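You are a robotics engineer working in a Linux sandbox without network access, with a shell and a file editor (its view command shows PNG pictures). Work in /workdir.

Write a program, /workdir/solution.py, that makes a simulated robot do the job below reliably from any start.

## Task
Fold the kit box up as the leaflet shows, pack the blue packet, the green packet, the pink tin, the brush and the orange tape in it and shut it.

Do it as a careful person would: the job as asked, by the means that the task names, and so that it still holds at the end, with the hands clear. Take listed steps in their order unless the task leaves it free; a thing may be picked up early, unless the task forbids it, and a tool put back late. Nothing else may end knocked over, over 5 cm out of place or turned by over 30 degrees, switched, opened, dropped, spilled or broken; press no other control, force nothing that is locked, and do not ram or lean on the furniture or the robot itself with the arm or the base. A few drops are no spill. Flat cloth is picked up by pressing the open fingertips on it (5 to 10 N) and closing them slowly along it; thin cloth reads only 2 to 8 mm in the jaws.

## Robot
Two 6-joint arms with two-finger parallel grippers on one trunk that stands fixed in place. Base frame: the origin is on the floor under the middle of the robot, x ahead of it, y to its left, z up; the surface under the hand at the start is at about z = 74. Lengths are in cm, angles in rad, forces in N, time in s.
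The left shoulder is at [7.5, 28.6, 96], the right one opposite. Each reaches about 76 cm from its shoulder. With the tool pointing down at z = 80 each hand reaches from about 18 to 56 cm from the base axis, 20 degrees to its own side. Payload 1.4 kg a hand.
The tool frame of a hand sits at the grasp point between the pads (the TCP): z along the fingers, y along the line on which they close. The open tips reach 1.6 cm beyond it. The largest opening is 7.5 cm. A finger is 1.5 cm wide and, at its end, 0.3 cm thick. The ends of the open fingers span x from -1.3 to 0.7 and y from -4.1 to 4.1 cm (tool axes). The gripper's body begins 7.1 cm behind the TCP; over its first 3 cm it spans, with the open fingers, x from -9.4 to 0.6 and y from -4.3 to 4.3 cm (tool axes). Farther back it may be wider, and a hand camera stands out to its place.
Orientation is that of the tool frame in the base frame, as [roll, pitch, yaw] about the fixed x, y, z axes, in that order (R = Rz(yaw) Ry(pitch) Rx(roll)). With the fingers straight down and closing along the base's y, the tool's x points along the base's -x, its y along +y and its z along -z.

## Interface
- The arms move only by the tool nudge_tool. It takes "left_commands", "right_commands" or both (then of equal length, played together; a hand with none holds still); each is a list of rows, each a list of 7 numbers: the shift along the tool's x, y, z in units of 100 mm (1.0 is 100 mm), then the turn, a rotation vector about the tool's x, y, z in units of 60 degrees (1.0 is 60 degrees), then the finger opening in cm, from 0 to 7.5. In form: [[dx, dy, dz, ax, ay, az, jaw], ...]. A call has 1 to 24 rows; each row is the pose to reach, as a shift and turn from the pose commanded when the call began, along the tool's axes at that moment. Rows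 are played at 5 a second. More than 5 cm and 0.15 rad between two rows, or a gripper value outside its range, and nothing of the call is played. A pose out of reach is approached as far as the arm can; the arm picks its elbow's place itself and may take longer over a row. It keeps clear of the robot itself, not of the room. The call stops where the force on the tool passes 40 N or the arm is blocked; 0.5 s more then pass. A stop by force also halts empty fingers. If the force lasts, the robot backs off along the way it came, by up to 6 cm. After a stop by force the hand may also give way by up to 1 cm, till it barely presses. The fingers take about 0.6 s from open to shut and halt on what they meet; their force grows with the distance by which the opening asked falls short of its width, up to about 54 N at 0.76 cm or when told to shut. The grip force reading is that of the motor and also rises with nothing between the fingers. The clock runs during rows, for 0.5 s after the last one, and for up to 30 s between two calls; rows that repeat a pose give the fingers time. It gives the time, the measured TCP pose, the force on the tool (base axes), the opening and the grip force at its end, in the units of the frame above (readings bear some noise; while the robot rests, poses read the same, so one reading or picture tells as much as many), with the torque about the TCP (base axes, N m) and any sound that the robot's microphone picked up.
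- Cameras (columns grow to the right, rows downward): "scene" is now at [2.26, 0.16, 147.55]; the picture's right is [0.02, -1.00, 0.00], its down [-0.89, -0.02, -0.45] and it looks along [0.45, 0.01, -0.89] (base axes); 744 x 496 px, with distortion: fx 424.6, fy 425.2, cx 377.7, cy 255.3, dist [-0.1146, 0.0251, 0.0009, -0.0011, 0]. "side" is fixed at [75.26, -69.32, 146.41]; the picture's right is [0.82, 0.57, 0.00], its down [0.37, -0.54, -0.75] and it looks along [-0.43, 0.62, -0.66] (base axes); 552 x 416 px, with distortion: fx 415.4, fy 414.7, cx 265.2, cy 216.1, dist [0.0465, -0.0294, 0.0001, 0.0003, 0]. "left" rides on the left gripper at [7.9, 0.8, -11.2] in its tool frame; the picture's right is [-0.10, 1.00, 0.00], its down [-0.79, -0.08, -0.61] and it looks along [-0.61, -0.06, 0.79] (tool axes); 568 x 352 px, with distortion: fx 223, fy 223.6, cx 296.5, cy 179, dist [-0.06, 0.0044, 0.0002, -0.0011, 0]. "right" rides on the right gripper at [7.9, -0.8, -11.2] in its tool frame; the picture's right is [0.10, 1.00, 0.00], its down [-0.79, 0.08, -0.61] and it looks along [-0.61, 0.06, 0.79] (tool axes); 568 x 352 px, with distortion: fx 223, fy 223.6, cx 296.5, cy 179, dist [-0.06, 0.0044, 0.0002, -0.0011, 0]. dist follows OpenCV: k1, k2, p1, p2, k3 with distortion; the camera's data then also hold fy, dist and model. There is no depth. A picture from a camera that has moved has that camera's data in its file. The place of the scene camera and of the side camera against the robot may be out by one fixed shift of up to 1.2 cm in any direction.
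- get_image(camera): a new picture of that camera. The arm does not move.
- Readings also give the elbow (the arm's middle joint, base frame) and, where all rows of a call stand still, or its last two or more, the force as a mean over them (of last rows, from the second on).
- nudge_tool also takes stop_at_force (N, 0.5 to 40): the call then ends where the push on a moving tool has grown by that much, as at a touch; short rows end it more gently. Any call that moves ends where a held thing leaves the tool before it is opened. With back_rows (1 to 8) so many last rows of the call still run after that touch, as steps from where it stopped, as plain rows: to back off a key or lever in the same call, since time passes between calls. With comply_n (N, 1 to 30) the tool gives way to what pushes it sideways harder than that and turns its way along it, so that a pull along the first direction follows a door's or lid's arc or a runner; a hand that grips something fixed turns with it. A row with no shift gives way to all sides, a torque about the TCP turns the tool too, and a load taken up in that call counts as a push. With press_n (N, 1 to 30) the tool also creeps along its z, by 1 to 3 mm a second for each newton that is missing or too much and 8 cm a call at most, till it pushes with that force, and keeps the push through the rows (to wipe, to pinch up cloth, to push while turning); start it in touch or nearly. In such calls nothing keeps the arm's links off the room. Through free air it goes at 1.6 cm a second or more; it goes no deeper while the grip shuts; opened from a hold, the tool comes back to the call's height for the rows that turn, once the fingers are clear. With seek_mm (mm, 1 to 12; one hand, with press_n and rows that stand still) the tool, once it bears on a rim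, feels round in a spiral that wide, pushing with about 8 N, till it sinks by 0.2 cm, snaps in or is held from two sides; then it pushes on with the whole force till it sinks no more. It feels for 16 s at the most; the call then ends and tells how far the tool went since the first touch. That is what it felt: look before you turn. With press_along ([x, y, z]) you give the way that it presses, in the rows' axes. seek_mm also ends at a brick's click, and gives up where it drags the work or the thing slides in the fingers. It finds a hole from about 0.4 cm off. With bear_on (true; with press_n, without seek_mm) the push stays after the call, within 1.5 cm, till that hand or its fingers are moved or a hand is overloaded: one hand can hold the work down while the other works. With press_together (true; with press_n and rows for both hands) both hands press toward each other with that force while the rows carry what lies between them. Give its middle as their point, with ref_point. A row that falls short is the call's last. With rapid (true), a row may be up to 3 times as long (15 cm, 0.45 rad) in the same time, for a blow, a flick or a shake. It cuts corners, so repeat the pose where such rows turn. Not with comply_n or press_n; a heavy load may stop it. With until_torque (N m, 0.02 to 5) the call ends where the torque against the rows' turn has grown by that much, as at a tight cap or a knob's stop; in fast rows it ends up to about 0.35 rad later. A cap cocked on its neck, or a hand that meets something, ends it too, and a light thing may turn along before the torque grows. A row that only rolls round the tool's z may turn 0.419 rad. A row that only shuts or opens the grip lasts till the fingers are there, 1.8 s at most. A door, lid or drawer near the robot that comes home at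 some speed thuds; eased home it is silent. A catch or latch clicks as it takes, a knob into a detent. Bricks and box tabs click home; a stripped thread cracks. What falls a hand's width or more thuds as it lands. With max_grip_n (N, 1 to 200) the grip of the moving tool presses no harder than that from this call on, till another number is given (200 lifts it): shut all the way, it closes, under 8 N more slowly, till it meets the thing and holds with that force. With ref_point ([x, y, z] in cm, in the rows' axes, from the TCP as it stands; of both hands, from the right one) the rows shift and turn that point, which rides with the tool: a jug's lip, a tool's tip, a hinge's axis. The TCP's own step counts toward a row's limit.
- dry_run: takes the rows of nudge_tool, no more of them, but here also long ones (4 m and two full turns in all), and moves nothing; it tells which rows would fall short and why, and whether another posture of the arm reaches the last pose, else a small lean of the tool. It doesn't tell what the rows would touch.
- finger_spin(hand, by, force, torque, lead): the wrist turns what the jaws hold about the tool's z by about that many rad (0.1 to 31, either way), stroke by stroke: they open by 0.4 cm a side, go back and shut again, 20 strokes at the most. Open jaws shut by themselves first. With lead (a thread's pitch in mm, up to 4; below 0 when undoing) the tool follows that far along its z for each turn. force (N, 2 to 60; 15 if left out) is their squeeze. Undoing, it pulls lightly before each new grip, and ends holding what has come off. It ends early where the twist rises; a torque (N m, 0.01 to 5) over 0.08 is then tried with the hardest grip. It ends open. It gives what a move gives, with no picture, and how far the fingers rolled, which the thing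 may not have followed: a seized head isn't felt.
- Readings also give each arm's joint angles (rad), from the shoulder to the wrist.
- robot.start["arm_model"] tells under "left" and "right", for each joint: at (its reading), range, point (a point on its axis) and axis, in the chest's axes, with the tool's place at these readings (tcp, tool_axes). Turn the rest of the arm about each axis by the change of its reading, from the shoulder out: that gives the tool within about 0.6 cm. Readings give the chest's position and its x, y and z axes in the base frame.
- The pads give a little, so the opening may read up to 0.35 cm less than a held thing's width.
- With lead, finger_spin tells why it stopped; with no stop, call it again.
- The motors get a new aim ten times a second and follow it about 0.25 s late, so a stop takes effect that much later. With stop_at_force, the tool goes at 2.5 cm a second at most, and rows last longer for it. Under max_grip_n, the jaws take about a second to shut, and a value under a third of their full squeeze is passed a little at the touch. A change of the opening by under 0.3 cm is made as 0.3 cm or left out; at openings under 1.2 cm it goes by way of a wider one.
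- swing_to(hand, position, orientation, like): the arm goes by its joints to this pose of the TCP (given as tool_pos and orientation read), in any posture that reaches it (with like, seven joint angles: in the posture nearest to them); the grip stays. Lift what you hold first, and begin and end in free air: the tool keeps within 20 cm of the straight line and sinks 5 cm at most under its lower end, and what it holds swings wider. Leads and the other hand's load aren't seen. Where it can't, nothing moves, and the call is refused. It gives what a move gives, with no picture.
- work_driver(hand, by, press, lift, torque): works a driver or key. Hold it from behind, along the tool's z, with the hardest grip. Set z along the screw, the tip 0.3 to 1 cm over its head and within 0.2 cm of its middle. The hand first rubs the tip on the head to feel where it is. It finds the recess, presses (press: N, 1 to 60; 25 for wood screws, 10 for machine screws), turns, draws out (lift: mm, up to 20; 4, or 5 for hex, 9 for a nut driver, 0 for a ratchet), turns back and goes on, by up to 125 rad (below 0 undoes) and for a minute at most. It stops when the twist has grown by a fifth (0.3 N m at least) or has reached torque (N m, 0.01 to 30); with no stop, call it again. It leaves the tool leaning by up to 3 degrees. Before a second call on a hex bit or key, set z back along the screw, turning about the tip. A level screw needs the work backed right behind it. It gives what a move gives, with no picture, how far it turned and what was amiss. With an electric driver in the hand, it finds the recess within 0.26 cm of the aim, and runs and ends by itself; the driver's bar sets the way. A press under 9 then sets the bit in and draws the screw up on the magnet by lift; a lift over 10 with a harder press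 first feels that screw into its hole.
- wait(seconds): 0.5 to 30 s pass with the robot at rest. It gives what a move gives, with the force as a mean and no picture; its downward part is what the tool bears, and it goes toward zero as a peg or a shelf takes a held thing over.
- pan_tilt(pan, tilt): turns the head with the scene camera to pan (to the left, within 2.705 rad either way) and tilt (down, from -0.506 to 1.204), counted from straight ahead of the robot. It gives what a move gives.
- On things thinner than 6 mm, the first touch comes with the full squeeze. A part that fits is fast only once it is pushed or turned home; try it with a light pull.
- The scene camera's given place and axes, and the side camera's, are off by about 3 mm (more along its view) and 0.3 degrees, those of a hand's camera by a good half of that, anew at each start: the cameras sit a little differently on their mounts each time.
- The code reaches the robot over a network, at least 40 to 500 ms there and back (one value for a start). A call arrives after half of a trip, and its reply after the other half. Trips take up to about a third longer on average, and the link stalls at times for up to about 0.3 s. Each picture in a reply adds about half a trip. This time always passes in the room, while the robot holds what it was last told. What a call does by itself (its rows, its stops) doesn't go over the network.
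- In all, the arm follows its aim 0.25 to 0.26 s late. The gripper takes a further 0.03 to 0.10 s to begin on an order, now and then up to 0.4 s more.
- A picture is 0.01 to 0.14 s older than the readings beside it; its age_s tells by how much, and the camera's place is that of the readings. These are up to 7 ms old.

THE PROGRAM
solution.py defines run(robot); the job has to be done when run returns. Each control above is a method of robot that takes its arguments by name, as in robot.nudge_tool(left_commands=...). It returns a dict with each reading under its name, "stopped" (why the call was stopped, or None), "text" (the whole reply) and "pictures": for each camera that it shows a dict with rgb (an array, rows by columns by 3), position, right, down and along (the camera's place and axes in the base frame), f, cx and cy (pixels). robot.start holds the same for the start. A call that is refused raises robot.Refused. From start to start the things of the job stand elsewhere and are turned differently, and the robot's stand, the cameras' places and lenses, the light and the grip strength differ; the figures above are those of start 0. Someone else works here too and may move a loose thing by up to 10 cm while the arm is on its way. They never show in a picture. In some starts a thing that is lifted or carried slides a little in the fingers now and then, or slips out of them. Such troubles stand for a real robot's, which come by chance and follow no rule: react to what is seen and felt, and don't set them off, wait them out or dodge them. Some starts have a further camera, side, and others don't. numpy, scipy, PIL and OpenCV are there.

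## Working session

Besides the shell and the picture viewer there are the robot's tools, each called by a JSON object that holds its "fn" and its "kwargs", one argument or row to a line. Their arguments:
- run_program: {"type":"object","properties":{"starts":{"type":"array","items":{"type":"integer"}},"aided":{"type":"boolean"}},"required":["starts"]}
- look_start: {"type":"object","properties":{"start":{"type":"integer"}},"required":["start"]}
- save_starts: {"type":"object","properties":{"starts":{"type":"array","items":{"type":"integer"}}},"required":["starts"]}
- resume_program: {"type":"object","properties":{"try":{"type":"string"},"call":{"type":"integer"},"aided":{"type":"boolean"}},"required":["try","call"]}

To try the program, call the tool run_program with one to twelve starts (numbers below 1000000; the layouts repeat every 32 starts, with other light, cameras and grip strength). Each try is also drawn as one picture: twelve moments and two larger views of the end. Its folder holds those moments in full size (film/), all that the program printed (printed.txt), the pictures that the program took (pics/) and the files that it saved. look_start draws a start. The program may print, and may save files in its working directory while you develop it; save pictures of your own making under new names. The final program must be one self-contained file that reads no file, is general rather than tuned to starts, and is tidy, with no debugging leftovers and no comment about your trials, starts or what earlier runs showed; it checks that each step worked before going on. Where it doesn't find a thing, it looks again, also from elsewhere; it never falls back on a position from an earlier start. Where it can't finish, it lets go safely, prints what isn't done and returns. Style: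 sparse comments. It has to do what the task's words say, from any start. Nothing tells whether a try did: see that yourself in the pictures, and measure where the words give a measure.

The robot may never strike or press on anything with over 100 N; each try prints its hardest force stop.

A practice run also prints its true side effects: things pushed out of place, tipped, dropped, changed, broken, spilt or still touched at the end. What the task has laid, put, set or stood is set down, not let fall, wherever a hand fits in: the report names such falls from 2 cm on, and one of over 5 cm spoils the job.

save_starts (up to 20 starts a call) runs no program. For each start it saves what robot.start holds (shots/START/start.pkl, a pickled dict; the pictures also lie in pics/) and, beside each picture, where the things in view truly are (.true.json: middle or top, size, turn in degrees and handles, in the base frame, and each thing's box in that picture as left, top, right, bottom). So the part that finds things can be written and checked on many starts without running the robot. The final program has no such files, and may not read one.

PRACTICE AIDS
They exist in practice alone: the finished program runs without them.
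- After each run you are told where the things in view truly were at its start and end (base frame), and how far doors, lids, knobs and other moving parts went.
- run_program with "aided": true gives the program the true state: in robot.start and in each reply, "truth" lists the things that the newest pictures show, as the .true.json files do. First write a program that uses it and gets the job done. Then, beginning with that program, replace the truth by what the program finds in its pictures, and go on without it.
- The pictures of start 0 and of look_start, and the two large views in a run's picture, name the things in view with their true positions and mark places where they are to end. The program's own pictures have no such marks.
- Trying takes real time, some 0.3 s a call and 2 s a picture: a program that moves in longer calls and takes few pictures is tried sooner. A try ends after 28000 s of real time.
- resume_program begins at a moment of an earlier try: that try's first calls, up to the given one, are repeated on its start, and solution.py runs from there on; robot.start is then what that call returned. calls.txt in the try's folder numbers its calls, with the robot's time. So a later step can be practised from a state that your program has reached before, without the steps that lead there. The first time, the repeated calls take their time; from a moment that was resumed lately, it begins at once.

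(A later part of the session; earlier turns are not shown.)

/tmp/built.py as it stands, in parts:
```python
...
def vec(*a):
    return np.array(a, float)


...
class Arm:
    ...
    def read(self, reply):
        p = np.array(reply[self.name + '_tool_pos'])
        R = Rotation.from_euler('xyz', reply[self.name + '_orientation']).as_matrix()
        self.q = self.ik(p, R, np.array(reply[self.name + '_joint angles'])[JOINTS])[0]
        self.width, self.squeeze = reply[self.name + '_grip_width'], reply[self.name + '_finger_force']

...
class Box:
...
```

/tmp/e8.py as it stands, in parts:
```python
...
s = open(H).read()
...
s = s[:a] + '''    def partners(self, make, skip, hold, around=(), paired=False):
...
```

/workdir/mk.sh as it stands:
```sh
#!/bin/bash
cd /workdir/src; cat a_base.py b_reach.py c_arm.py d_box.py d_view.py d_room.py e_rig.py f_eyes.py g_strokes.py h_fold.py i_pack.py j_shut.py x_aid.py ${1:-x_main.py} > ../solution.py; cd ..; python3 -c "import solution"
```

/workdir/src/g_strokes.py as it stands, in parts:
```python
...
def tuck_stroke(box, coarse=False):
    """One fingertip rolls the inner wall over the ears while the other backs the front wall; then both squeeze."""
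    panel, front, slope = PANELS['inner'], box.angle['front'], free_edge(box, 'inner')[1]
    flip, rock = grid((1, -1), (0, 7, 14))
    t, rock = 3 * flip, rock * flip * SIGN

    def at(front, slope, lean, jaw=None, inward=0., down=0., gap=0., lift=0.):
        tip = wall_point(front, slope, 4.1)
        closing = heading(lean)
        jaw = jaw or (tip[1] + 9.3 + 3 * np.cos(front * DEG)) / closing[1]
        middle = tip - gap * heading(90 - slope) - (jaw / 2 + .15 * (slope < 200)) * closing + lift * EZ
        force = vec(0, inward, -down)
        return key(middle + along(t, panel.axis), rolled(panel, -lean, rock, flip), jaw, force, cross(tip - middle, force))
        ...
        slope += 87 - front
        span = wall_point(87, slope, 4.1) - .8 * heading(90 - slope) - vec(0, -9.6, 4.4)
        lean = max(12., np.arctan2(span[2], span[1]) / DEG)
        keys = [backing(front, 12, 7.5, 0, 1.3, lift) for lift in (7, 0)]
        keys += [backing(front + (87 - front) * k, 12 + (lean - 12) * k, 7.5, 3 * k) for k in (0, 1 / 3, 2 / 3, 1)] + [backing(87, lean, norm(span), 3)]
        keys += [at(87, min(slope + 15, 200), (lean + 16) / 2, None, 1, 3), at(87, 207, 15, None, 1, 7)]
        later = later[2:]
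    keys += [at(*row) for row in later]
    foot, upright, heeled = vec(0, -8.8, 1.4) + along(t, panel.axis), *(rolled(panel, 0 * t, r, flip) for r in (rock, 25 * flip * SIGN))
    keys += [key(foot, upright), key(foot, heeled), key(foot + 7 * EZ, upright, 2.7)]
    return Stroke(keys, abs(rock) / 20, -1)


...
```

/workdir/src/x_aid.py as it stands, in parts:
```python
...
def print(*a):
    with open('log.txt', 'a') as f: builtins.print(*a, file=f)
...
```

```bash
cd /workdir; cat src/d_box.py src/x_aid.py src/x_main.py; cat /tmp/p7.py /tmp/t14.py /tmp/lg.sh /tmp/sub.py /tmp/full.py
```

```text
# ---------------------------------------------------------------- the box

# Box frame: u across, v from the front wall toward the lid, z up from the table.
CARD = .3


def sprung(angle):
    """Where a crease comes to rest after it was folded so far."""
    return .6 * (angle - 20)


def both_sides(half):
    return half + [(-u, v) for u, v in half[::-1]]


def panel_table():
    """name: parent, middle of the crease, outward direction, outline; all as the blank lies flat."""
    table = {
        'base': (None, (0, 0), (0, 1), both_sides([(10.15, -9.15), (10.15, 9.15)])),
        'front': ('base', (0, -9.15), (0, -1), both_sides([(10.2, -14.2), (10.2, -9.15)])),
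        'top': ('front', (0, -14.2), (0, -1), both_sides([(9.85, -14.9), (9.85, -14.2)])),
        'inner': ('top', (0, -14.9), (0, -1), both_sides([(9.55, -19.82), (9.85, -14.9)])),
        'back': ('base', (0, 9.15), (0, 1), both_sides([(10.2, 9.15), (10.2, 14.2)])),
        'lid': ('back', (0, 14.2), (0, 1), both_sides([(9.7, 14.2), (9.7, 31.55)])),
        'flap': ('lid', (0, 31.55), (0, 1), both_sides([(9.4, 31.55), (8.15, 35.92)]))}
    ear = [(10.5, 8.8), (15.05, 8.8), (15.05, 12.8), (13.9, 14.7), (10.5, 14.7)]
    wing = [(9.7, 15.), (11.6, 16.05), (13.1, 18.), (14.05, 19.6), (14.05, 29.5), (9.7, 31.05)]
    for s, tag in ((1, '+'), (-1, '-')):
        def mirrored(points, t=1):
            return [(s * u, t * v) for u, v in points][::s * t]
        table['side' + tag] = 'base', (10.15 * s, 0), (s, 0), mirrored([(10.15, -8.8), (15.2, -8.8), (15.2, 8.8), (10.15, 8.8)])
        table['front ear' + tag] = 'side' + tag, (12.8 * s, -8.8), (0, -1), mirrored(ear, -1)
        table['back ear' + tag] = 'side' + tag, (12.8 * s, 8.8), (0, 1), mirrored(ear)
        table['wing' + tag] = 'lid', (9.7 * s, 24.5), (s, 0), mirrored(wing)
    return table


class Panel:
    def __init__(self, parent, crease, out, outline):
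        self.parent, self.crease, self.out = parent, vec(*crease, CARD / 2), vec(*out, 0)
        self.axis = cross(self.out, EZ)
        self.corners = np.array([(u, v, CARD / 2) for u, v in outline])
        self.length = ((self.corners - self.crease) @ self.out).max()
        self.rim = np.vstack([np.linspace(a, b, int(norm(b - a) / 1.2) + 1, endpoint=False)
                              for a, b in zip(self.corners, np.roll(self.corners, -1, 0))])


PANELS = {name: Panel(*row) for name, row in panel_table().items()}


def panel_frames(angle):
    """For each panel the motion (R, t) that takes it from lying flat to its place in the box frame."""
    frames = {'base': (np.eye(3), np.zeros(3))}
    for name, panel in PANELS.items():
        if panel.parent:
            Q, (R, t) = rotv(along(angle[name] * DEG, panel.axis)), frames[panel.parent]
            frames[name] = R @ Q, t + turned(R, panel.crease - Q @ panel.crease)
    return frames


def placement(pose):
    return rotv(EZ * pose[2]), vec(pose[0], pose[1], TABLE)


def family(name):
    return [name] + [n for child, panel in PANELS.items() if panel.parent == name for n in family(child)]


class Box:
    def __init__(self, pose):
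        self.pose = np.array(pose, float)
        self.angle = dict.fromkeys(PANELS, 0.)

    def angles(self):
        return np.array([list(self.angle.values())])

    def rims(self, skip=(), **angles):
        """Points on the panels' outlines, in the box frame."""
        frames = panel_frames({**self.angle, **angles})
        return np.vstack([PANELS[n].rim[:0 if n in skip else None] @ R.T + t for n, (R, t) in frames.items()])

    def raised(self, skip=(), **angles):
        points = self.rims(skip, **angles)
        return points[points[:, 2] > 1.2]

    def world(self, points, pose=None):
        R, t = placement(self.pose if pose is None else pose)
        return points @ R.T + t

    def local(self, points):
        R, t = placement(self.pose)
        return (points - t) @ R

import pickle, os, glob, time
np.set_printoptions(precision=1, suppress=True, linewidth=200)
import builtins
def print(*a):
    with open('log.txt', 'a') as f: builtins.print(*a, file=f)
TRUE = {'front': 'front wall', 'top': 'wall top', 'inner': 'inner wall', 'back': 'back wall', 'lid': 'lid', 'flap': 'lid flap'}
for _t, _w in (('+', 'right'), ('-', 'left')):
    TRUE.update({'side' + _t: _w + ' side', 'front ear' + _t: _w + ' front ear', 'back ear' + _t: _w + ' back ear', 'wing' + _t: _w + ' lid wing'})
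SHORT = {n: ''.join(w[0] for w in n.split())+(n[-1] if n[-1] in '+-' else n[1:3]) for n in TRUE}


SEEN = {}


class Spy:
    def __init__(s, robot):
        s.r, s.start, s.Refused, s.n, s.T, s.clock, s.fresh = robot, robot.start, robot.Refused, 0, {}, robot.start['clock'], {}
        s.take(robot.start)

    def take(s, r):
        s.clock = r.get('clock', s.clock)
        s.P = (getattr(s, 'P', None) if 'P' in s.__dict__ else [])[-3:] + [(c, {**{k: v for k, v in p.items() if k != 'rgb'}, 'n': s.n}) for c, p in (r.get('pictures') or {}).items()]
        for t in r.get('truth', []): s.T[t['name']] = t; s.fresh[t['name']] = s.n

    def __getattr__(s, name):
        def call(**k):
            r = getattr(s.r, name)(**k); s.n += 1; s.take(r)
            if name == 'nudge_tool':
                s.reply = r
                odd = [l for l in r['text'].split('\n') if not l.startswith(('left_', 'right_', 'chest', 'head', 'clock', 'truth', 'stops so far')) and 'joints allow' not in l and l]
                if odd: print('   ', s.n, ' / '.join(odd)[:400])
            return r
        return call

    def pics(s, n): return dict(s.P[-n:])

    def angles(s):
        A = {n: s.T['kit box ' + w]['now'] for n, w in TRUE.items() if 'kit box ' + w in s.T}
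        if 'lid' in A and 'centre' in s.T['kit box lid'] and s.fresh['kit box lid'] >= s.fresh.get('kit box back wall', -1) and s.T['kit box lid']['centre'][2] > 75:
            p = Box(s.pose()).local(vec(*s.T['kit box lid']['centre'])); l = A['lid'] * DEG
            A['back'] = (np.arctan2(p[2] - .15, p[1] - 9.15) - np.arctan2(8.68 * np.sin(l), 5.05 + 8.68 * np.cos(l))) / DEG
        return A

    def pose(s):
        b = s.T['kit box']; return vec(*b['centre'][:2], b['yaw'] * DEG)


class Dev:
    def log(self, what, plan, *more):
        if what in ("up", "stroke", "again", "rock", "tuck"): T = self.robot.angles(); return print(self.robot.n, what, *[round(float(m), 2) if isinstance(m, float) else m for m in more], "f%.0f t%.1f s%.1f" % (T["front"], T["top"], T["top"] + T["inner"]) if "top" in T and "inner" in T and "front" in T else "")
        T, E = self.robot.angles(), dict(self.box.angle)
        if not T: T = E
        for X in (T, E):
            if 'top' in X and 'inner' in X: X['inner'] += X['top']
        new = [n for n, a in T.items() if n in E and (abs(a - SEEN.get(n, (0, 0))[0]) > 2.5 or abs(E[n] - SEEN.get(n, (0, 0))[1]) > 4)]
        A = ' '.join('%s %.0f%s%.0f' % (SHORT[n], E[n], '/' if self.robot.n - self.robot.fresh.get('kit box ' + TRUE[n], 0) < 4 else '~', T[n]) for n in new)
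        SEEN.update({n: (T[n], E[n]) for n in new})
        p = self.box.pose / vec(1, 1, DEG); e = p - self.robot.pose() / vec(1, 1, DEG) if 'kit box' in self.robot.T else 0 * p; e[2] = wrap(e[2], 360)
        print('%d %.0fs' % (self.robot.n, self.robot.clock), what, plan and '%s m%.1f' % (plan.hand[0], plan.margin), *[round(float(m), 2) if isinstance(m, float) else m for m in more],
              '|', p.round(), e if abs(e / (1, 1, 4)).max() > .3 else '', 'sh%.2f' % self.share if self.share < .8 else '', A)

    def play(self, arm, aims, jaws, hold=1, **options):
        try:
            return super().play(arm, aims, jaws, hold, **options)
        finally:
            r = self.robot.reply; F = np.array(r[arm.name + '_contact_force'])
            if norm(F) > 15 or norm(arm.force[:3]) > 10:
                with open('forces.txt', 'a') as f: builtins.print(self.robot.n, arm.name[0], 'plan', arm.force[:3], 'read', F, 'felt', arm.felt(), 'q', arm.q, 'tip', arm.pose()[0], 'z', arm.pose()[1][:, 2], 'w %.1f' % arm.width, r['stopped'] or '', file=f)

    def glance(self, hand=None, shift=1.5, learn=False):
        D = dict(arms={h: dict(a.__dict__) for h, a in self.arms.items()}, prior=(self.box.pose.copy(), dict(self.box.angle)), doubt=dict(self.doubt), shift=shift, learn=learn,
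                 error=self.error, spread=self.spread, room={k: v for k, v in self.room.__dict__.items() if k not in ('bare', 'maps')})
        ok = super().glance(hand, shift, learn)
        D.update(pics=self.robot.pics(len(self.views)), T=dict(self.robot.T), fresh=dict(self.robot.fresh), fit=(self.box.pose.copy(), dict(self.box.angle), self.share, ok), items=dict(self.room.items))
        if not ok: print('   not seen', self.robot.n, '%.2f' % self.share)
        pickle.dump(D, open('look%04d.pkl' % self.robot.n, 'wb'))
        return ok

    def checkpoint(self, label):
        state = {k: v for k, v in self.__dict__.items() if k not in ('robot', 'arms', 'box', 'room', 'last', 'failures', 'views', 'cramped')}
        D = dict(state=state, arms={h: a.__dict__ for h, a in self.arms.items()}, box=self.box.__dict__, room={k: v for k, v in self.room.__dict__.items() if k != 'maps'}, T=self.robot.T, n=self.robot.n, label=label,
                 start={k: v for k, v in self.robot.start.items() if k != 'pictures'})
        self.note(self.robot.wait(seconds=.5)); D['n'] = self.robot.n; D['clock'] = self.robot.clock; D['tip'] = self.arms['left'].q.copy()
        if not os.environ.get('MOCK'): pickle.dump(D, open('/workdir/ck/%s_%s.pkl' % (os.path.basename(os.getcwd()), label), 'wb'))
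        print('checkpoint', label, 'call', self.robot.n)


def resumed(Job, robot):
    spy = Spy(robot)
    if robot.start['clock'] < 1: return Job(spy), None
    for f in sorted(glob.glob('/workdir/ck/*.pkl'))[::-1]:
        D = pickle.load(open(f, 'rb'))
        if abs(D['clock'] - robot.start['clock']) < .06 and abs(np.array(robot.start['left_joint angles'])[JOINTS] - D['tip']).max() < .01:
            spy.start = D['start']; job = Job(spy); job.__dict__.update(D['state']); job.box = Box(vec(0, 0, 0)); job.box.__dict__.update(D['box']); job.room.__dict__.update(D['room'])
            for h in HANDS: job.arms[h].__dict__.update(D['arms'][h])
            spy.T = {**D['T'], **spy.T}; spy.fresh = dict.fromkeys(spy.T, 0); spy.n = D['n']; print('resumed', f)
            return job, D['label']
    raise RuntimeError('no checkpoint %s' % robot.start['clock'])





def at_look(Job, robot, run, n, pressed=(), tucked=False):
    spy = Spy(robot); C = pickle.load(open('/workdir/ck/%s_cal.pkl' % run, 'rb')); D = pickle.load(open('/workdir/runs/%s/look%04d.pkl' % (run, n), 'rb'))
    spy.start = C['start']; job = Job(spy); job.__dict__.update(C['state']); job.room.__dict__.update(C['room']); job.room.__dict__.update(D['room']); job.room.items = dict(D['items'])
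    job.box = Box(D['fit'][0]); job.box.angle = dict(D['fit'][1]); job.doubt = {k: min(v, 4.) for k, v in D['doubt'].items()}; job.pressed, job.tucked = set(pressed), tucked
    for h in HANDS: job.arms[h].__dict__.update(D['arms'][h])
    spy.T = {**D['T'], **spy.T}; spy.fresh = dict.fromkeys(spy.T, 0); spy.n = n
    return job


class Trial(Dev, Job):
    pass


def run(robot):
    job, at = resumed(Trial, robot)
    def cal():
        job.find_blank(); job.calibrate(); r = job.room
        job.log('cal', None, vec(r.near, r.far, r.right, r.left), r.leaflet / vec(1, 1, DEG), {n[:5]: round(float(norm(p[:2] - job.robot.T[n]['centre'][:2])), 1) if n in job.robot.T else 0 for n, p in r.items.items()})
    steps = [('cal', cal)] + job.fold_up() + [('pack', job.pack_all), ('shut', job.shut)]
    first = [n for n, f in steps].index(at) + 1 if at else 0
    for n, f in steps[first:]:
        try: f()
        except Exception:
            import traceback; print(traceback.format_exc()[-900:]); return
        job.checkpoint(n)
    job.stand_back(); print('cpu %.0f' % time.process_time())

class Trial(Dev, Job):
    def tell(self, what, arm):
        T = self.robot.angles(); R0 = placement(self.box.pose)[0]; tip, R = arm.pose(); Rl = R0.T @ R
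        print(self.robot.n, what, 'f/t/i %.0f %.1f %.1f zf %.1f' % (T['front'], T['top'], T['inner'] + T['top'], self.robot.T['kit box front wall']['centre'][2] - 76.7), 'w %.2f sq %.0f' % (arm.width, arm.squeeze), self.box.local(tip), 'F', R0.T @ arm.felt())
        if 'click' in self.heard: raise KeyboardInterrupt

    def seat(self, plan, foot, R):
        arm, u = plan.arm, placement(self.box.pose)[0][:, 0]
        tip = arm.pose()[0]
        for rocking in range(7):
            if arm.width > 1.0:
                self.move(arm, [key(tip, R, 0, up * EZ, moment * u) for moment, up in ((110, 3), (-90, -5), (0, 0))], step=.5)
                self.tell('rock', arm)
        v = placement(self.box.pose)[0][:, 1]
        tip = arm.pose()[0]; tip[2] = min(tip[2], foot[2])
        Q = self.again(plan, tuck_stroke(self.box))[13][1]
        off = Q @ vec(-8.5, 0, -8.7)
        for k, P, m in ((.5, 8, .3), (1, 12, .6), (1, 18, .8), (1, 26, .9)):
            self.move(arm, [key(tip, R @ rotv(k * logr(R.T @ Q)), 0, -P * EZ, m * cross(off, -P * EZ))], step=1., hold=2)
            self.tell('P%d rock %.0f' % (P, np.arcsin(arm.pose()[1][2, 0]) / DEG), arm)
        self.grip(arm, 1.6); self.tell('open rock %.0f' % (np.arcsin(arm.pose()[1][2, 0]) / DEG), arm)
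        self.grip(arm, 0, 10, hold=5); self.tell('light', arm)
        raise KeyboardInterrupt


def run(robot):
    job = at_look(Trial, robot, '089_start15', 424, SIDES)
    try:
        job.suit(tuck_stroke(job.box), raise_stroke(job.box, True)); job.raise_front(); job.tuck()
    except KeyboardInterrupt:
        pass
    except Exception:
        import traceback; print(traceback.format_exc()[-150:])
exec(open('/tmp/full.py').read())
for SIGN in (1,-1):
    b=Box(vec(0,0,0)); s=tuck_stroke(b); print(SIGN, s.tip[[0,3],13].round(1).tolist(), s.R[[0,3],13][:,:,0].round(2).tolist())
#!/bin/bash
grep -v '^    [0-9]* stopped' runs/$1/log.txt | sed -e 's/ (the readings are from after the stop); the commanded pose is now the measured one//; s/; the commanded pose is now the measured one//; s/the force on the tool passed its limit at//; s/  */ /g; s/\[ /[/g; s/\. / /g' | cut -c1-${2:-170}
def sub(path, old, new, count=1):
    s = open(path).read()
    assert old in s, (path, old)
    open(path, 'w').write(s.replace(old, new, count))
H, G, B, M, E, D, C = ['/workdir/src/' + f for f in ('h_fold.py', 'g_strokes.py', 'b_reach.py', 'x_main.py', 'e_rig.py', 'd_box.py', 'c_arm.py')]
import sys,time,pickle; sys.path.insert(0,'/workdir'); sys.path.insert(0,'/tmp')
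_t=open('/tmp/ev.py').read().replace("'a_base b_reach c_arm d_box d_view d_room e_rig f_eyes'","'a_base b_reach c_arm d_box d_view d_room e_rig f_eyes g_strokes h_fold i_pack j_shut'").replace('job=Eyes(','job=Job(')
exec(_t)
def state(run,n,s=27):
    D=look(run,n); job=Job(Fake(cam.start(s))); job.box=Box(D['fit'][0]); job.box.angle=dict(D['fit'][1]); job.room.__dict__.update(D['room']); job.room.items=dict(D['items']); job.error,job.spread=D['error'],D['spread']
    for h in HANDS: job.arms[h].__dict__.update(D['arms'][h])
    job.log=lambda *a: None
    return job,D
```

```bash
cd /workdir; sed -i 's/rock \* flip \* SIGN/-rock * flip/; s/25 \* flip \* SIGN/-25 * flip/' src/g_strokes.py; python3 - <<'E'
exec(open('/tmp/full.py').read())
b=Box(vec(0,0,0)); s=tuck_stroke(b); print(s.tip[[0,3],13].round(1).tolist(), s.R[[0,3],13][:,:,0].round(2).tolist())
E
./mk.sh /tmp/p7.py
```

```text
[[-3.0, -8.8, 1.4], [3.0, -8.8, 1.4]] [[-0.91, 0.0, 0.42], [0.91, 0.0, 0.42]]
```

{"fn": "resume_program", "kwargs": {
  "try": "089_start15",
  "call": 424,
  "aided": true
}}

```text
start 15: the program ran to its end; ended at 924 s after 47 calls; force stops 0; side effects: wj kit inner is still touched; wj kit lid is still touched; wj kit roll is still touched; picture: runs/107_start15/film.png
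truly, at the start (base frame, cm): kit box middle [42.2, -1.2, 74.1], turned -21.0 degrees; blue packet middle [33.6, -26.2, 74.9], turned 51.0 degrees; kit box inside top [42.3, -1.1, 74.3], turned -21.0 degrees; green packet middle [45.7, -33.4, 74.9], turned 141.0 degrees; pink tin middle [54.9, -23.4, 74.8], turned -99.0 degrees; brush middle [40.7, 37.8, 74.9], turned -4.0 degrees; orange tape middle [50.8, 57.0, 74.9], turned 40.0 degrees; kit box left front ear middle [26.1, -7.5, 74.1], turned to -0.0 degrees (shut 90.0, open 0.0); kit box wall top middle [36.9, -14.8, 74.1], turned to -0.0 degrees (shut 90.0, open 0.0); kit box front wall middle [37.9, -12.2, 74.1], turned to -0.0 degrees (shut 90.0, open 0.0); kit box inner wall middle [35.8, -17.5, 74.1], turned to -0.0 degrees (shut 90.0, open 0.0); kit box left side middle [30.4, 3.4, 74.1], turned to 0.0 degrees (shut 90.0, open 0.0); kit box left back ear middle [34.7, 14.3, 74.1], turned to 0.0 degrees (shut 90.0, open 0.0); kit box right front ear middle [49.7, -16.8, 74.1], turned to -0.0 degrees (shut 90.0, open 0.0); kit box left lid wing middle [39.9, 24.7, 74.1], turned to 0.0 degrees (shut 90.0, open 0.0); kit box right side middle [54.1, -5.9, 74.1], turned to 0.0 degrees (shut 90.0, open 0.0)
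truly, at the end (base frame, cm): kit box middle [40.8, -1.4, 74.2], turned -4.0 degrees; blue packet middle [33.6, -26.2, 74.9], turned 51.0 degrees; kit box inside top [40.9, -1.2, 74.3], turned -4.0 degrees; green packet middle [45.7, -33.4, 74.9], turned 141.0 degrees; pink tin middle [54.9, -23.4, 74.8], turned -99.0 degrees; brush middle [30.2, 43.0, 74.9], turned 24.0 degrees; orange tape middle [50.8, 57.0, 74.9], turned 40.0 degrees; kit box front wall middle [40.3, -10.5, 76.7], turned to 89.7 degrees (shut 90.0, open 0.0); kit box inner wall middle [40.3, -9.9, 76.7], turned to 88.7 degrees (shut 90.0, open 0.0); kit box wall top middle [40.3, -10.2, 79.2], turned to 91.1 degrees (shut 90.0, open 0.0); kit box lid middle [42.3, 21.5, 74.1], turned to 0.3 degrees (shut 90.0, open 0.0); kit box right lid wing middle [54.0, 21.1, 74.2], turned to 0.4 degrees (shut 90.0, open 0.0); kit box right front ear middle [47.5, -10.6, 76.7], turned to 89.9 degrees (shut 90.0, open 0.0); kit box back wall middle [41.6, 10.3, 74.2], turned to -0.4 degrees (shut 90.0, open 0.0); kit box left side middle [30.7, -0.8, 76.7], turned to 89.3 degrees (shut 90.0, open 0.0); kit box lid flap middle [42.9, 32.2, 74.1], turned to 0.1 degrees (shut 90.0, open 0.0)
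truly, parts that move: kit box left front ear turns from 90 (shut) to 0 (open) degrees: -0 at the start, -0 to 97.3 on the way, 89.9 at the end; kit box wall top turns from 90 (shut) to 0 (open) degrees: -0 at the start, -0 to 101.2 on the way, 91.1 at the end; kit box front wall turns from 90 (shut) to 0 (open) degrees: -0 at the start, -0 to 90.7 on the way, 89.7 at the end; kit box inner wall turns from 90 (shut) to 0 (open) degrees: -0 at the start, -0 to 108.9 on the way, 88.7 at the end; kit box left side turns from 90 (shut) to 0 (open) degrees: 0 at the start, 0 to 90.5 on the way, 89.3 at the end; kit box left back ear turns from 90 (shut) to 0 (open) degrees: 0 at the start, 0 to 88.5 on the way, 88.5 at the end; kit box right front ear turns from 90 (shut) to 0 (open) degrees: -0 at the start, -0 to 93.4 on the way, 89.9 at the end; kit box left lid wing turns from 90 (shut) to 0 (open) degrees: 0 at the start, 0 to 0.2 on the way, 0.2 at the end
```

```bash
cd /workdir; /tmp/lg.sh 107_start15 200 | head -40; cat runs/107_start15/forces.txt | tail -8 | cut -c1-220
```

```text
434 851s slide l m6.7 [45.6 1.5 -0.1] [41.6 -1.5 -0.1] | [41 -1 -3.] [0.4 0.4 -0.4] sh0.80 top 14/10 inn 35/22 s+ 76/86 fe+ 88/84 be+ 82/82 s- 94/87 fe- 90/88 be- 88/88
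454 890s raise r m0.3 | [41 -1 -3.] [0.6 0.6 0.7] fro 44/45 top 44/44 inn 56/54 s+ 85~86 s- 88~87
463 tuck -0.23 [-3 -8.1 2.2] 2.07 46.5 f89 t97.4 s159.1
464 rock f/t/i 89 88.2 163.0 zf 0.4 w 1.88 sq 38 [-3 -8.1 2.5] F [-0.2 0 -3.4]
465 rock f/t/i 90 73.9 169.2 zf 0.4 w 1.46 sq 50 [-3 -8.2 2.6] F [-0.2 0.2 -3.7]
466 rock f/t/i 90 71.3 180.2 zf 0.0 w 0.87 sq 50 [-3 -8.6 2.2] F [-0.2 0.9 -1.7]
467 P8 rock 12 f/t/i 90 71.6 180.2 zf 0.0 w 0.84 sq 50 [-3.2 -8.6 2.4] F [-0.7 -0.1 -8.2]
468 P12 rock 25 f/t/i 90 72.7 180.2 zf 0.0 w 0.84 sq 50 [-3.2 -8.5 2.6] F [-2.4 -0.4 -10.9]
469 P18 rock 25 f/t/i 90 73.1 180.2 zf 0.0 w 0.84 sq 50 [-3.3 -8.5 2.7] F [-7.4 -0.7 -18.4]
470 P26 rock 26 f/t/i 90 73.3 180.2 zf 0.0 w 0.84 sq 50 [-3.7 -8.7 2.4] F [-12.5 -1.2 -27.5]
 471 heard: click, click
471 open rock 27 f/t/i 90 91.1 179.8 zf 0.0 w 1.54 sq 0 [-3.7 -8.9 2.4] F [-12.6 -0.8 -27.4]
441 l plan [  0.   0. -18.] read [-2.4  1.3 20.2] felt [  0.3   0.3 -16.5] q [0.2 1.  1.3 0.9 1.6 0.2] tip [46.9 20.8 74. ] z [-0.  0. -1.] w 0.0 
468 r plan [  0.   0. -12.] read [-8.8 -1.6 16.7] felt [ -2.4  -0.2 -10.9] q [0.4 1.2 0.9 1.5 1.4 0.4] tip [37.7 -9.1 76.6] z [-0.4  0.  -0.9] w 0.8 
469 r plan [  0.   0. -18.] read [-6.9  0.8 23.3] felt [ -7.4  -0.3 -18.4] q [0.4 1.2 0.9 1.5 1.4 0.4] tip [37.7 -9.1 76.7] z [-0.4  0.  -0.9] w 0.8 
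470 r plan [  0.   0. -26.] read [-4.8  0.6 29.2] felt [-12.5  -0.5 -27.5] q [0.4 1.2 0.9 1.5 1.4 0.4] tip [37.3 -9.3 76.4] z [-0.4  0.  -0.9] w 0.8 
471 r plan [  0.   0. -26.] read [-3.3 -0.9 29.1] felt [-12.7  -0.1 -27.4] q [0.4 1.2 0.9 1.5 1.4 0.4] tip [37.3 -9.6 76.4] z [-0.4  0.  -0.9] w 1.5 
```

```bash
cd /workdir; cat runs/*/log.txt | grep -o 'heard: .*' | sort | uniq -c | sort -rn | head -20; cat src/i_pack.py src/j_shut.py
```

```text
     12 heard: click, click
      1 heard: thud

# ---------------------------------------------------------------- packing

SLOTS = {'blue packet': (-5, 3.9), 'green packet': (5.25, 3.9), 'pink tin': (3.6, -3), 'brush': (.25, 3.9), 'orange tape': (-3.6, -3)}


def across(name, yaw, rock, roll):
    """Tool orientations that close across an item, and the fingertips' offsets from the middle of its foot."""
    turn, rock, roll = grid(np.arange(0, 360, 15 if ITEMS[name][0] == ITEMS[name][1] else 180), rock, roll)
    R = spin(EZ, yaw + turn * DEG) @ spin(EY, rock * DEG) @ spin(EX, roll * DEG) @ frame(-EZ, EX)
    low = .3 + .65 * abs(R[:, 2, 0]) + ITEMS[name][1] / 2 * abs(R[:, 2, 1])
    return R, along(low, EZ) + .6 * R[:, :, 2] * vec(1, 1, 0), rock, roll


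def pick_stroke(name, pose, rock):
    R, offset, rock, roll = across(name, pose[2], [rock], (-10, 0, 10))
    tip, jaw = vec(*pose[:2], TABLE) + offset, min(7.5, ITEMS[name][1] + 2.6)
    above = tip + along(8.5 - offset[:, 2], EZ) - 3 * R[:, :, 2] * vec(1, 1, 0)
    keys = [key(above, R, jaw), key(tip + 2.5 * EZ, R, jaw), key(tip + along(1.3 * abs(R[:, 2, 1]), EZ), R, jaw), key(tip, R, ITEMS[name][1])]
    return Stroke(keys + [key(above, R, ITEMS[name][1])], abs(roll) / 6 + abs(rock - 8) / 25)


def place_stroke(name, held, hand=0):
    R, offset, rock, roll = across(name, np.pi / 2, held + vec(-10, 0, 10), [0])
    tip, jaw = vec(*SLOTS[name], CARD) + offset, ITEMS[name][1] + .9
    above = tip + along(8.5 - offset[:, 2], EZ)
    keys = [key(above, R, jaw), key(tip + 2.5 * EZ, R, jaw), key(tip, R, jaw, -1.5 * EZ), key(above, R, jaw)]
    return Stroke(keys, abs(rock - held) / 8, hand)


def drag_stroke(start, ends, cost):
    """The shut fingers press on an item and draw it along."""
    tools = leanings(60, 15, 8)
    i, j = (a.astype(int) for a in grid(range(len(tools)), range(len(ends))))
    R, pull = tools[i], unit(ends[j] - start)
    offset = along(1.8 + .65 * abs(R[:, 2, 0]), EZ)
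    start, end, force = start + offset, ends[j] + offset, 2 * pull - 4.5 * EZ
    keys = [key(start + 6 * EZ - 4 * R[:, :, 2] * vec(1, 1, 0), R), key(start + .8 * EZ, R), key(start, R, 0, -4.5 * EZ), key(end, R, 0, force)]
    return Stroke(keys + [key(end, R), key(end + 6 * EZ, R)], cost[j] + 2 * (1 + R[:, 2, 2]))


class Packer(Folder):
    """Puts the items into the open box."""

    def footprint(self, name):
        return self.box.local(self.room.top(name, self.room.items[name]))

    def packed(self, name):
        if name not in self.contents():
            return False
        u, v = self.footprint(name).T[:2]
        return abs(u).max() < 8.9 and -6.4 < v.min() and v.max() < 8.7

    def spot_with_hand(self, names):
        self.room.items.update({name: pose for name, pose in self.room.spot(self.views[1], self.box, self.random).items() if name in names})

    def seek(self, name):
        """Look for an item with the head, and then with the hands."""
        self.room.items.pop(name, None)
        self.review()
        for x, y in zip(*grid((36, 52), (38, -38, 10, -10))):
            if name in self.room.items:
                return
            arm = self.arms['left' if y > 0 else 'right']
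            self.viewpoint(arm, vec(x, y, TABLE + 20))
            self.glance(arm.name, 3)
            self.spot_with_hand(set(ITEMS) - set(self.room.items))
        if name not in self.room.items:
            raise Trouble(f'the {name} is not found')

    def sight(self, plan, name):
        """Go above an item and look at it from there; gives how far it is from where it was."""
        self.begin(plan)
        was = self.room.items.pop(name)
        self.look(plan.hand)
        self.spot_with_hand([name])
        if name not in self.room.items:
            self.room.items[name] = was
            raise Trouble(f'the {name} is not under the hand')
        pose = self.room.items[name]
        pose[2] = was[2] + wrap(pose[2] - was[2], np.pi) * (ITEMS[name][0] > ITEMS[name][1])
        return norm((pose - was) * vec(1, 1, 6))

    def drag(self, name):
        """Draw an item to where it is easy to take, or to its place if it lies in the box."""
        start = vec(*self.room.items[name][:2], TABLE)
        if name in self.contents():
            ends, cost = self.box.world(vec(*SLOTS[name], 0))[None], np.zeros(1)
        else:
            way, far = grid(np.arange(16) * np.pi / 8, (5, 9, 14, 19))
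            ends = start + along(far * np.cos(way), EX) + along(far * np.sin(way), EY)
            things = np.vstack([self.box.world(self.box.rims()), self.room.loose([name])])[:, :2]
            gaps = norm(np.linspace(start, ends, 5)[1:, :, None, :2] - things).min(-1) - ITEMS[name][0] / 2
            reach = np.hypot(ends[:, 0] - 6, abs(ends[:, 1]) - 30)
            cost = (np.exp(1 - gaps / 1.5).clip(0, 9).sum(0) + np.exp((reach - 48) / 7) + np.exp((28 - reach) / 3) + far / 20
                    + 99 * (self.room.rim_gap(ends) < 6))
            ends, cost = ends[np.argsort(cost)[:5]], np.sort(cost)[:5]
        plan = self.choose(drag_stroke(start, ends, cost), self.obstacles([name]))
        if plan.margin < -.6:
            raise Trouble(f'the {name} is out of reach')
        if self.sight(plan, name) < 4:
            shift = vec(*self.room.items[name][:2], TABLE) - start
            self.move(plan.arm, [key(tip + shift, *rest) for tip, *rest in plan.keys], step=1.5)
            self.seek(name)
        self.log('drag', plan, name, self.room.items[name])

    def carry(self, name, pick, rock):
        arm, width = pick.arm, ITEMS[name][1]
        keys = pick_stroke(name, self.room.items[name], rock).keys(pick.index)
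        self.move(arm, keys[:3], step=1.5)
        held = self.grip(arm, 0, 18, hold=5)
        del self.room.items[name]
        if abs(held - width) > .9:
            raise Trouble(f'missed the {name}')
        self.room.handled.add(name)
        self.room.stowed.discard(name)
        self.move(arm, [key(*k[:2]) for k in keys[3:]], step=1.5)
        place = self.plan(place_stroke(name, rock), others=self.arms[OTHER[arm.name]].balls(), hands=[arm.name])
        self.park(self.arms[OTHER[arm.name]], place.balls())
        self.travel(arm, key(*place.keys[0][:2]), 4., .1)
        self.glance(arm.name)
        keys = self.again(place, place_stroke(name, rock))
        self.move(arm, [key(tip, R, 0, force) for tip, R, jaw, force, moment in keys[:3]], step=1.2)
        self.log('carry', pick, name, rock, place.margin, held, arm.width, self.box.local(arm.pose()[0]))
        if abs(arm.width - width) > .9:
            raise Trouble(f'lost the {name}')
        self.grip(arm, keys[3][2], hold=4)
        self.room.stowed.add(name)
        self.move(arm, keys[3:], step=1.5)
        self.room.items[name] = vec(*self.box.world(vec(*SLOTS[name], 0))[:2], self.box.pose[2] + np.pi / 2)
        self.look(arm.name)
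        self.spot_with_hand([name])

    def pack(self, name):
        def step():
            if name not in self.room.items or self.failures:
                self.seek(name)
            if self.packed(name):
                return
            options = []
            for hand, rock in [(hand, rock) for hand in HANDS for rock in (-12, 0, 12, 24, 34)]:
                pick = self.choose(pick_stroke(name, self.room.items[name], rock), self.obstacles([name]), hands=[hand])
                if pick.margin > -.2:
                    place = self.choose(place_stroke(name, rock).moved(*placement(self.box.pose)), self.obstacles([name]), hands=[hand])
                    options.append((pick.score + min(place.score, 30 - place.margin), place.margin, pick, rock))
            if not options:
                return self.drag(name)
            score, margin, pick, rock = min(options, key=lambda option: option[0])
            if margin < -.3:
                pose = self.box.pose
                self.suit(place_stroke(name, rock, pick.arm.side * np.sign(np.cos(pose[2]))))
                if self.box.pose is not pose:
                    return
            if self.sight(pick, name) < 2:
                self.carry(name, pick, rock)
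            self.log('packed', None, name, self.box.local(vec(*self.room.items[name][:2], 0))[:2])
        self.persist('packing the ' + name, lambda: self.packed(name), step, 9)

    def pack_all(self):
        for name in list(ITEMS) * 2:
            self.pack(name)

# ---------------------------------------------------------------- shutting

class Job(Packer):
    """Raises the lid and shuts it, its flap tucked in behind the front wall."""

    def slope(self):
        return self.box.angle['back'] + self.box.angle['lid']

    def lift_lid(self, clasp, hand):
        plan = self.plan(lift_stroke(self.box), family('back'), clasp.arm.balls(), [hand])
        plan, keys = self.bring(plan, lambda: lift_stroke(self.box))
        self.move(plan.arm, keys[:2])
        if self.grip(plan.arm, 0, 10, hold=4) < .08:
            raise Trouble('missed the wing')
        self.move(plan.arm, keys[2:8])
        self.move(plan.arm, keys[8:], max_grip_n=200)
        self.expect('back', self.box.angle['back'] + 9, 9)
        self.expect('lid', self.box.angle['lid'] + 4, 6)
        self.look(hand)
        self.log('lifted', plan)

    def raise_lid(self):
        lid, wall, ajar = family('back'), family('front') + EARS[2:], Box(self.box.pose)
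        ajar.angle.update(back=max(15., self.box.angle['back']), lid=self.box.angle['lid'])
        self.suit(lift_stroke(self.box), push_stroke(ajar), clasp_stroke(ajar))
        push, clasp = self.partners(lambda: push_stroke(ajar), lid, lambda: clasp_stroke(ajar), wall, True)
        clasp, holding = self.approach(lambda: clasp_stroke(self.box), wall, clasp, push.balls()[:1], [clasp.hand])
        self.move(clasp.arm, holding[:2])
        if self.grip(clasp.arm, 0) < .08:
            raise Trouble('missed the front wall')
        self.move(clasp.arm, holding[2:4])
        for attempt in range(3):
            if lid_end(self.box)[2] < 3.5:
                self.lift_lid(clasp, push.hand)
        if lid_end(self.box)[2] < 3:
            raise Trouble('the lid lies flat')
        push, keys = self.bring(self.plan(push_stroke(self.box), lid, clasp.balls(), [push.hand], True), lambda: push_stroke(self.box))
        holding = self.again(clasp, clasp_stroke(self.box))
        self.move(push.arm, keys[:3])
        self.move(push.arm, keys[3:9])
        self.move(clasp.arm, holding[2:3])
        self.move(clasp.arm, [key(holding[2][0] + .6 * placement(self.box.pose)[0][:, 1], holding[2][1], 2.1), holding[8]], step=1.)
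        self.move(push.arm, keys[9:10])
        self.move(clasp.arm, holding[10:])
        self.move(push.arm, keys[10:11])
        self.room.items = {}
        self.expect('back', 89, 2)
        self.expect('lid', 57, 6)
        self.look(clasp.hand)
        self.log('over', push)
        if self.slope() < 130:
            raise Trouble('the lid has fallen back')
        self.cap(clasp.arm, push.arm, keys[11:])

    def cap(self, arm, other, away=()):
        start, flap, v = self.slope() - 88, self.box.angle['flap'], placement(self.box.pose)[0][:, 1]

        def make():
            return cap_stroke(start, flap)

        there = other.balls()
        cap = self.choose(make().moved(*placement(self.box.pose)), None, [there] * 3 + [there + 99] * 9, [arm.name], True)
        self.last = cap
        self.travel(arm, cap.keys[0])
        self.move(arm, cap.keys[1:3], step=1.)
        if away:
            self.move(other, away)
        prop = self.plan(prop_stroke(), NAMES, cap.balls(), [other.name])
        self.travel(other, prop.keys[0])
        self.expect('lid', max(start + 2, 64), 3)
        self.glance(other.name)
        self.log('took', cap)
        propping = self.again(prop, prop_stroke())
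        self.move(other, propping[:4], step=1.)
        self.box.pose[:2] += (self.box.local(other.pose()[0])[1] - 9.7) * v[:2]
        keys, bias = self.again(cap, make()), np.zeros(3)
        for i in range(3, 8):
            bias = self.settle(arm, keys[i], bias, vec(3, 3, 1))
            self.log('cap', prop, i, bias, self.box.local(arm.pose()[0])[1:], self.box.local(keys[i][0])[1:])
        self.move(arm, keys[8:11], step=1.)
        self.move(arm, keys[11:])
        self.move(other, propping[4:])
        self.expect('back', 87, 2)
        self.expect('lid', 88, 10)
        self.expect('flap', 80, 20)
        self.look(arm.name)
        self.log('shut', None)

    def shut(self):
        def step():
            if self.box.angle['back'] < 25:
                for name in EARS[:2]:
                    self.fold_ear(name, 77)
            self.release()
            self.doubt.update(dict.fromkeys(WINGS + EARS, FIXED))
            if self.slope() < 130:
                return self.raise_lid()
            cap = cap_stroke(self.slope() - 88, self.box.angle['flap'])
            self.suit(cap, prop_stroke())
            plan = self.plan(cap)
            self.park(self.arms[OTHER[plan.hand]], plan.balls())
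            self.cap(plan.arm, self.arms[OTHER[plan.hand]])
        self.persist('shutting the lid', lambda: self.slope() > 174, step, 4, ['back', 'lid', 'flap'])
```

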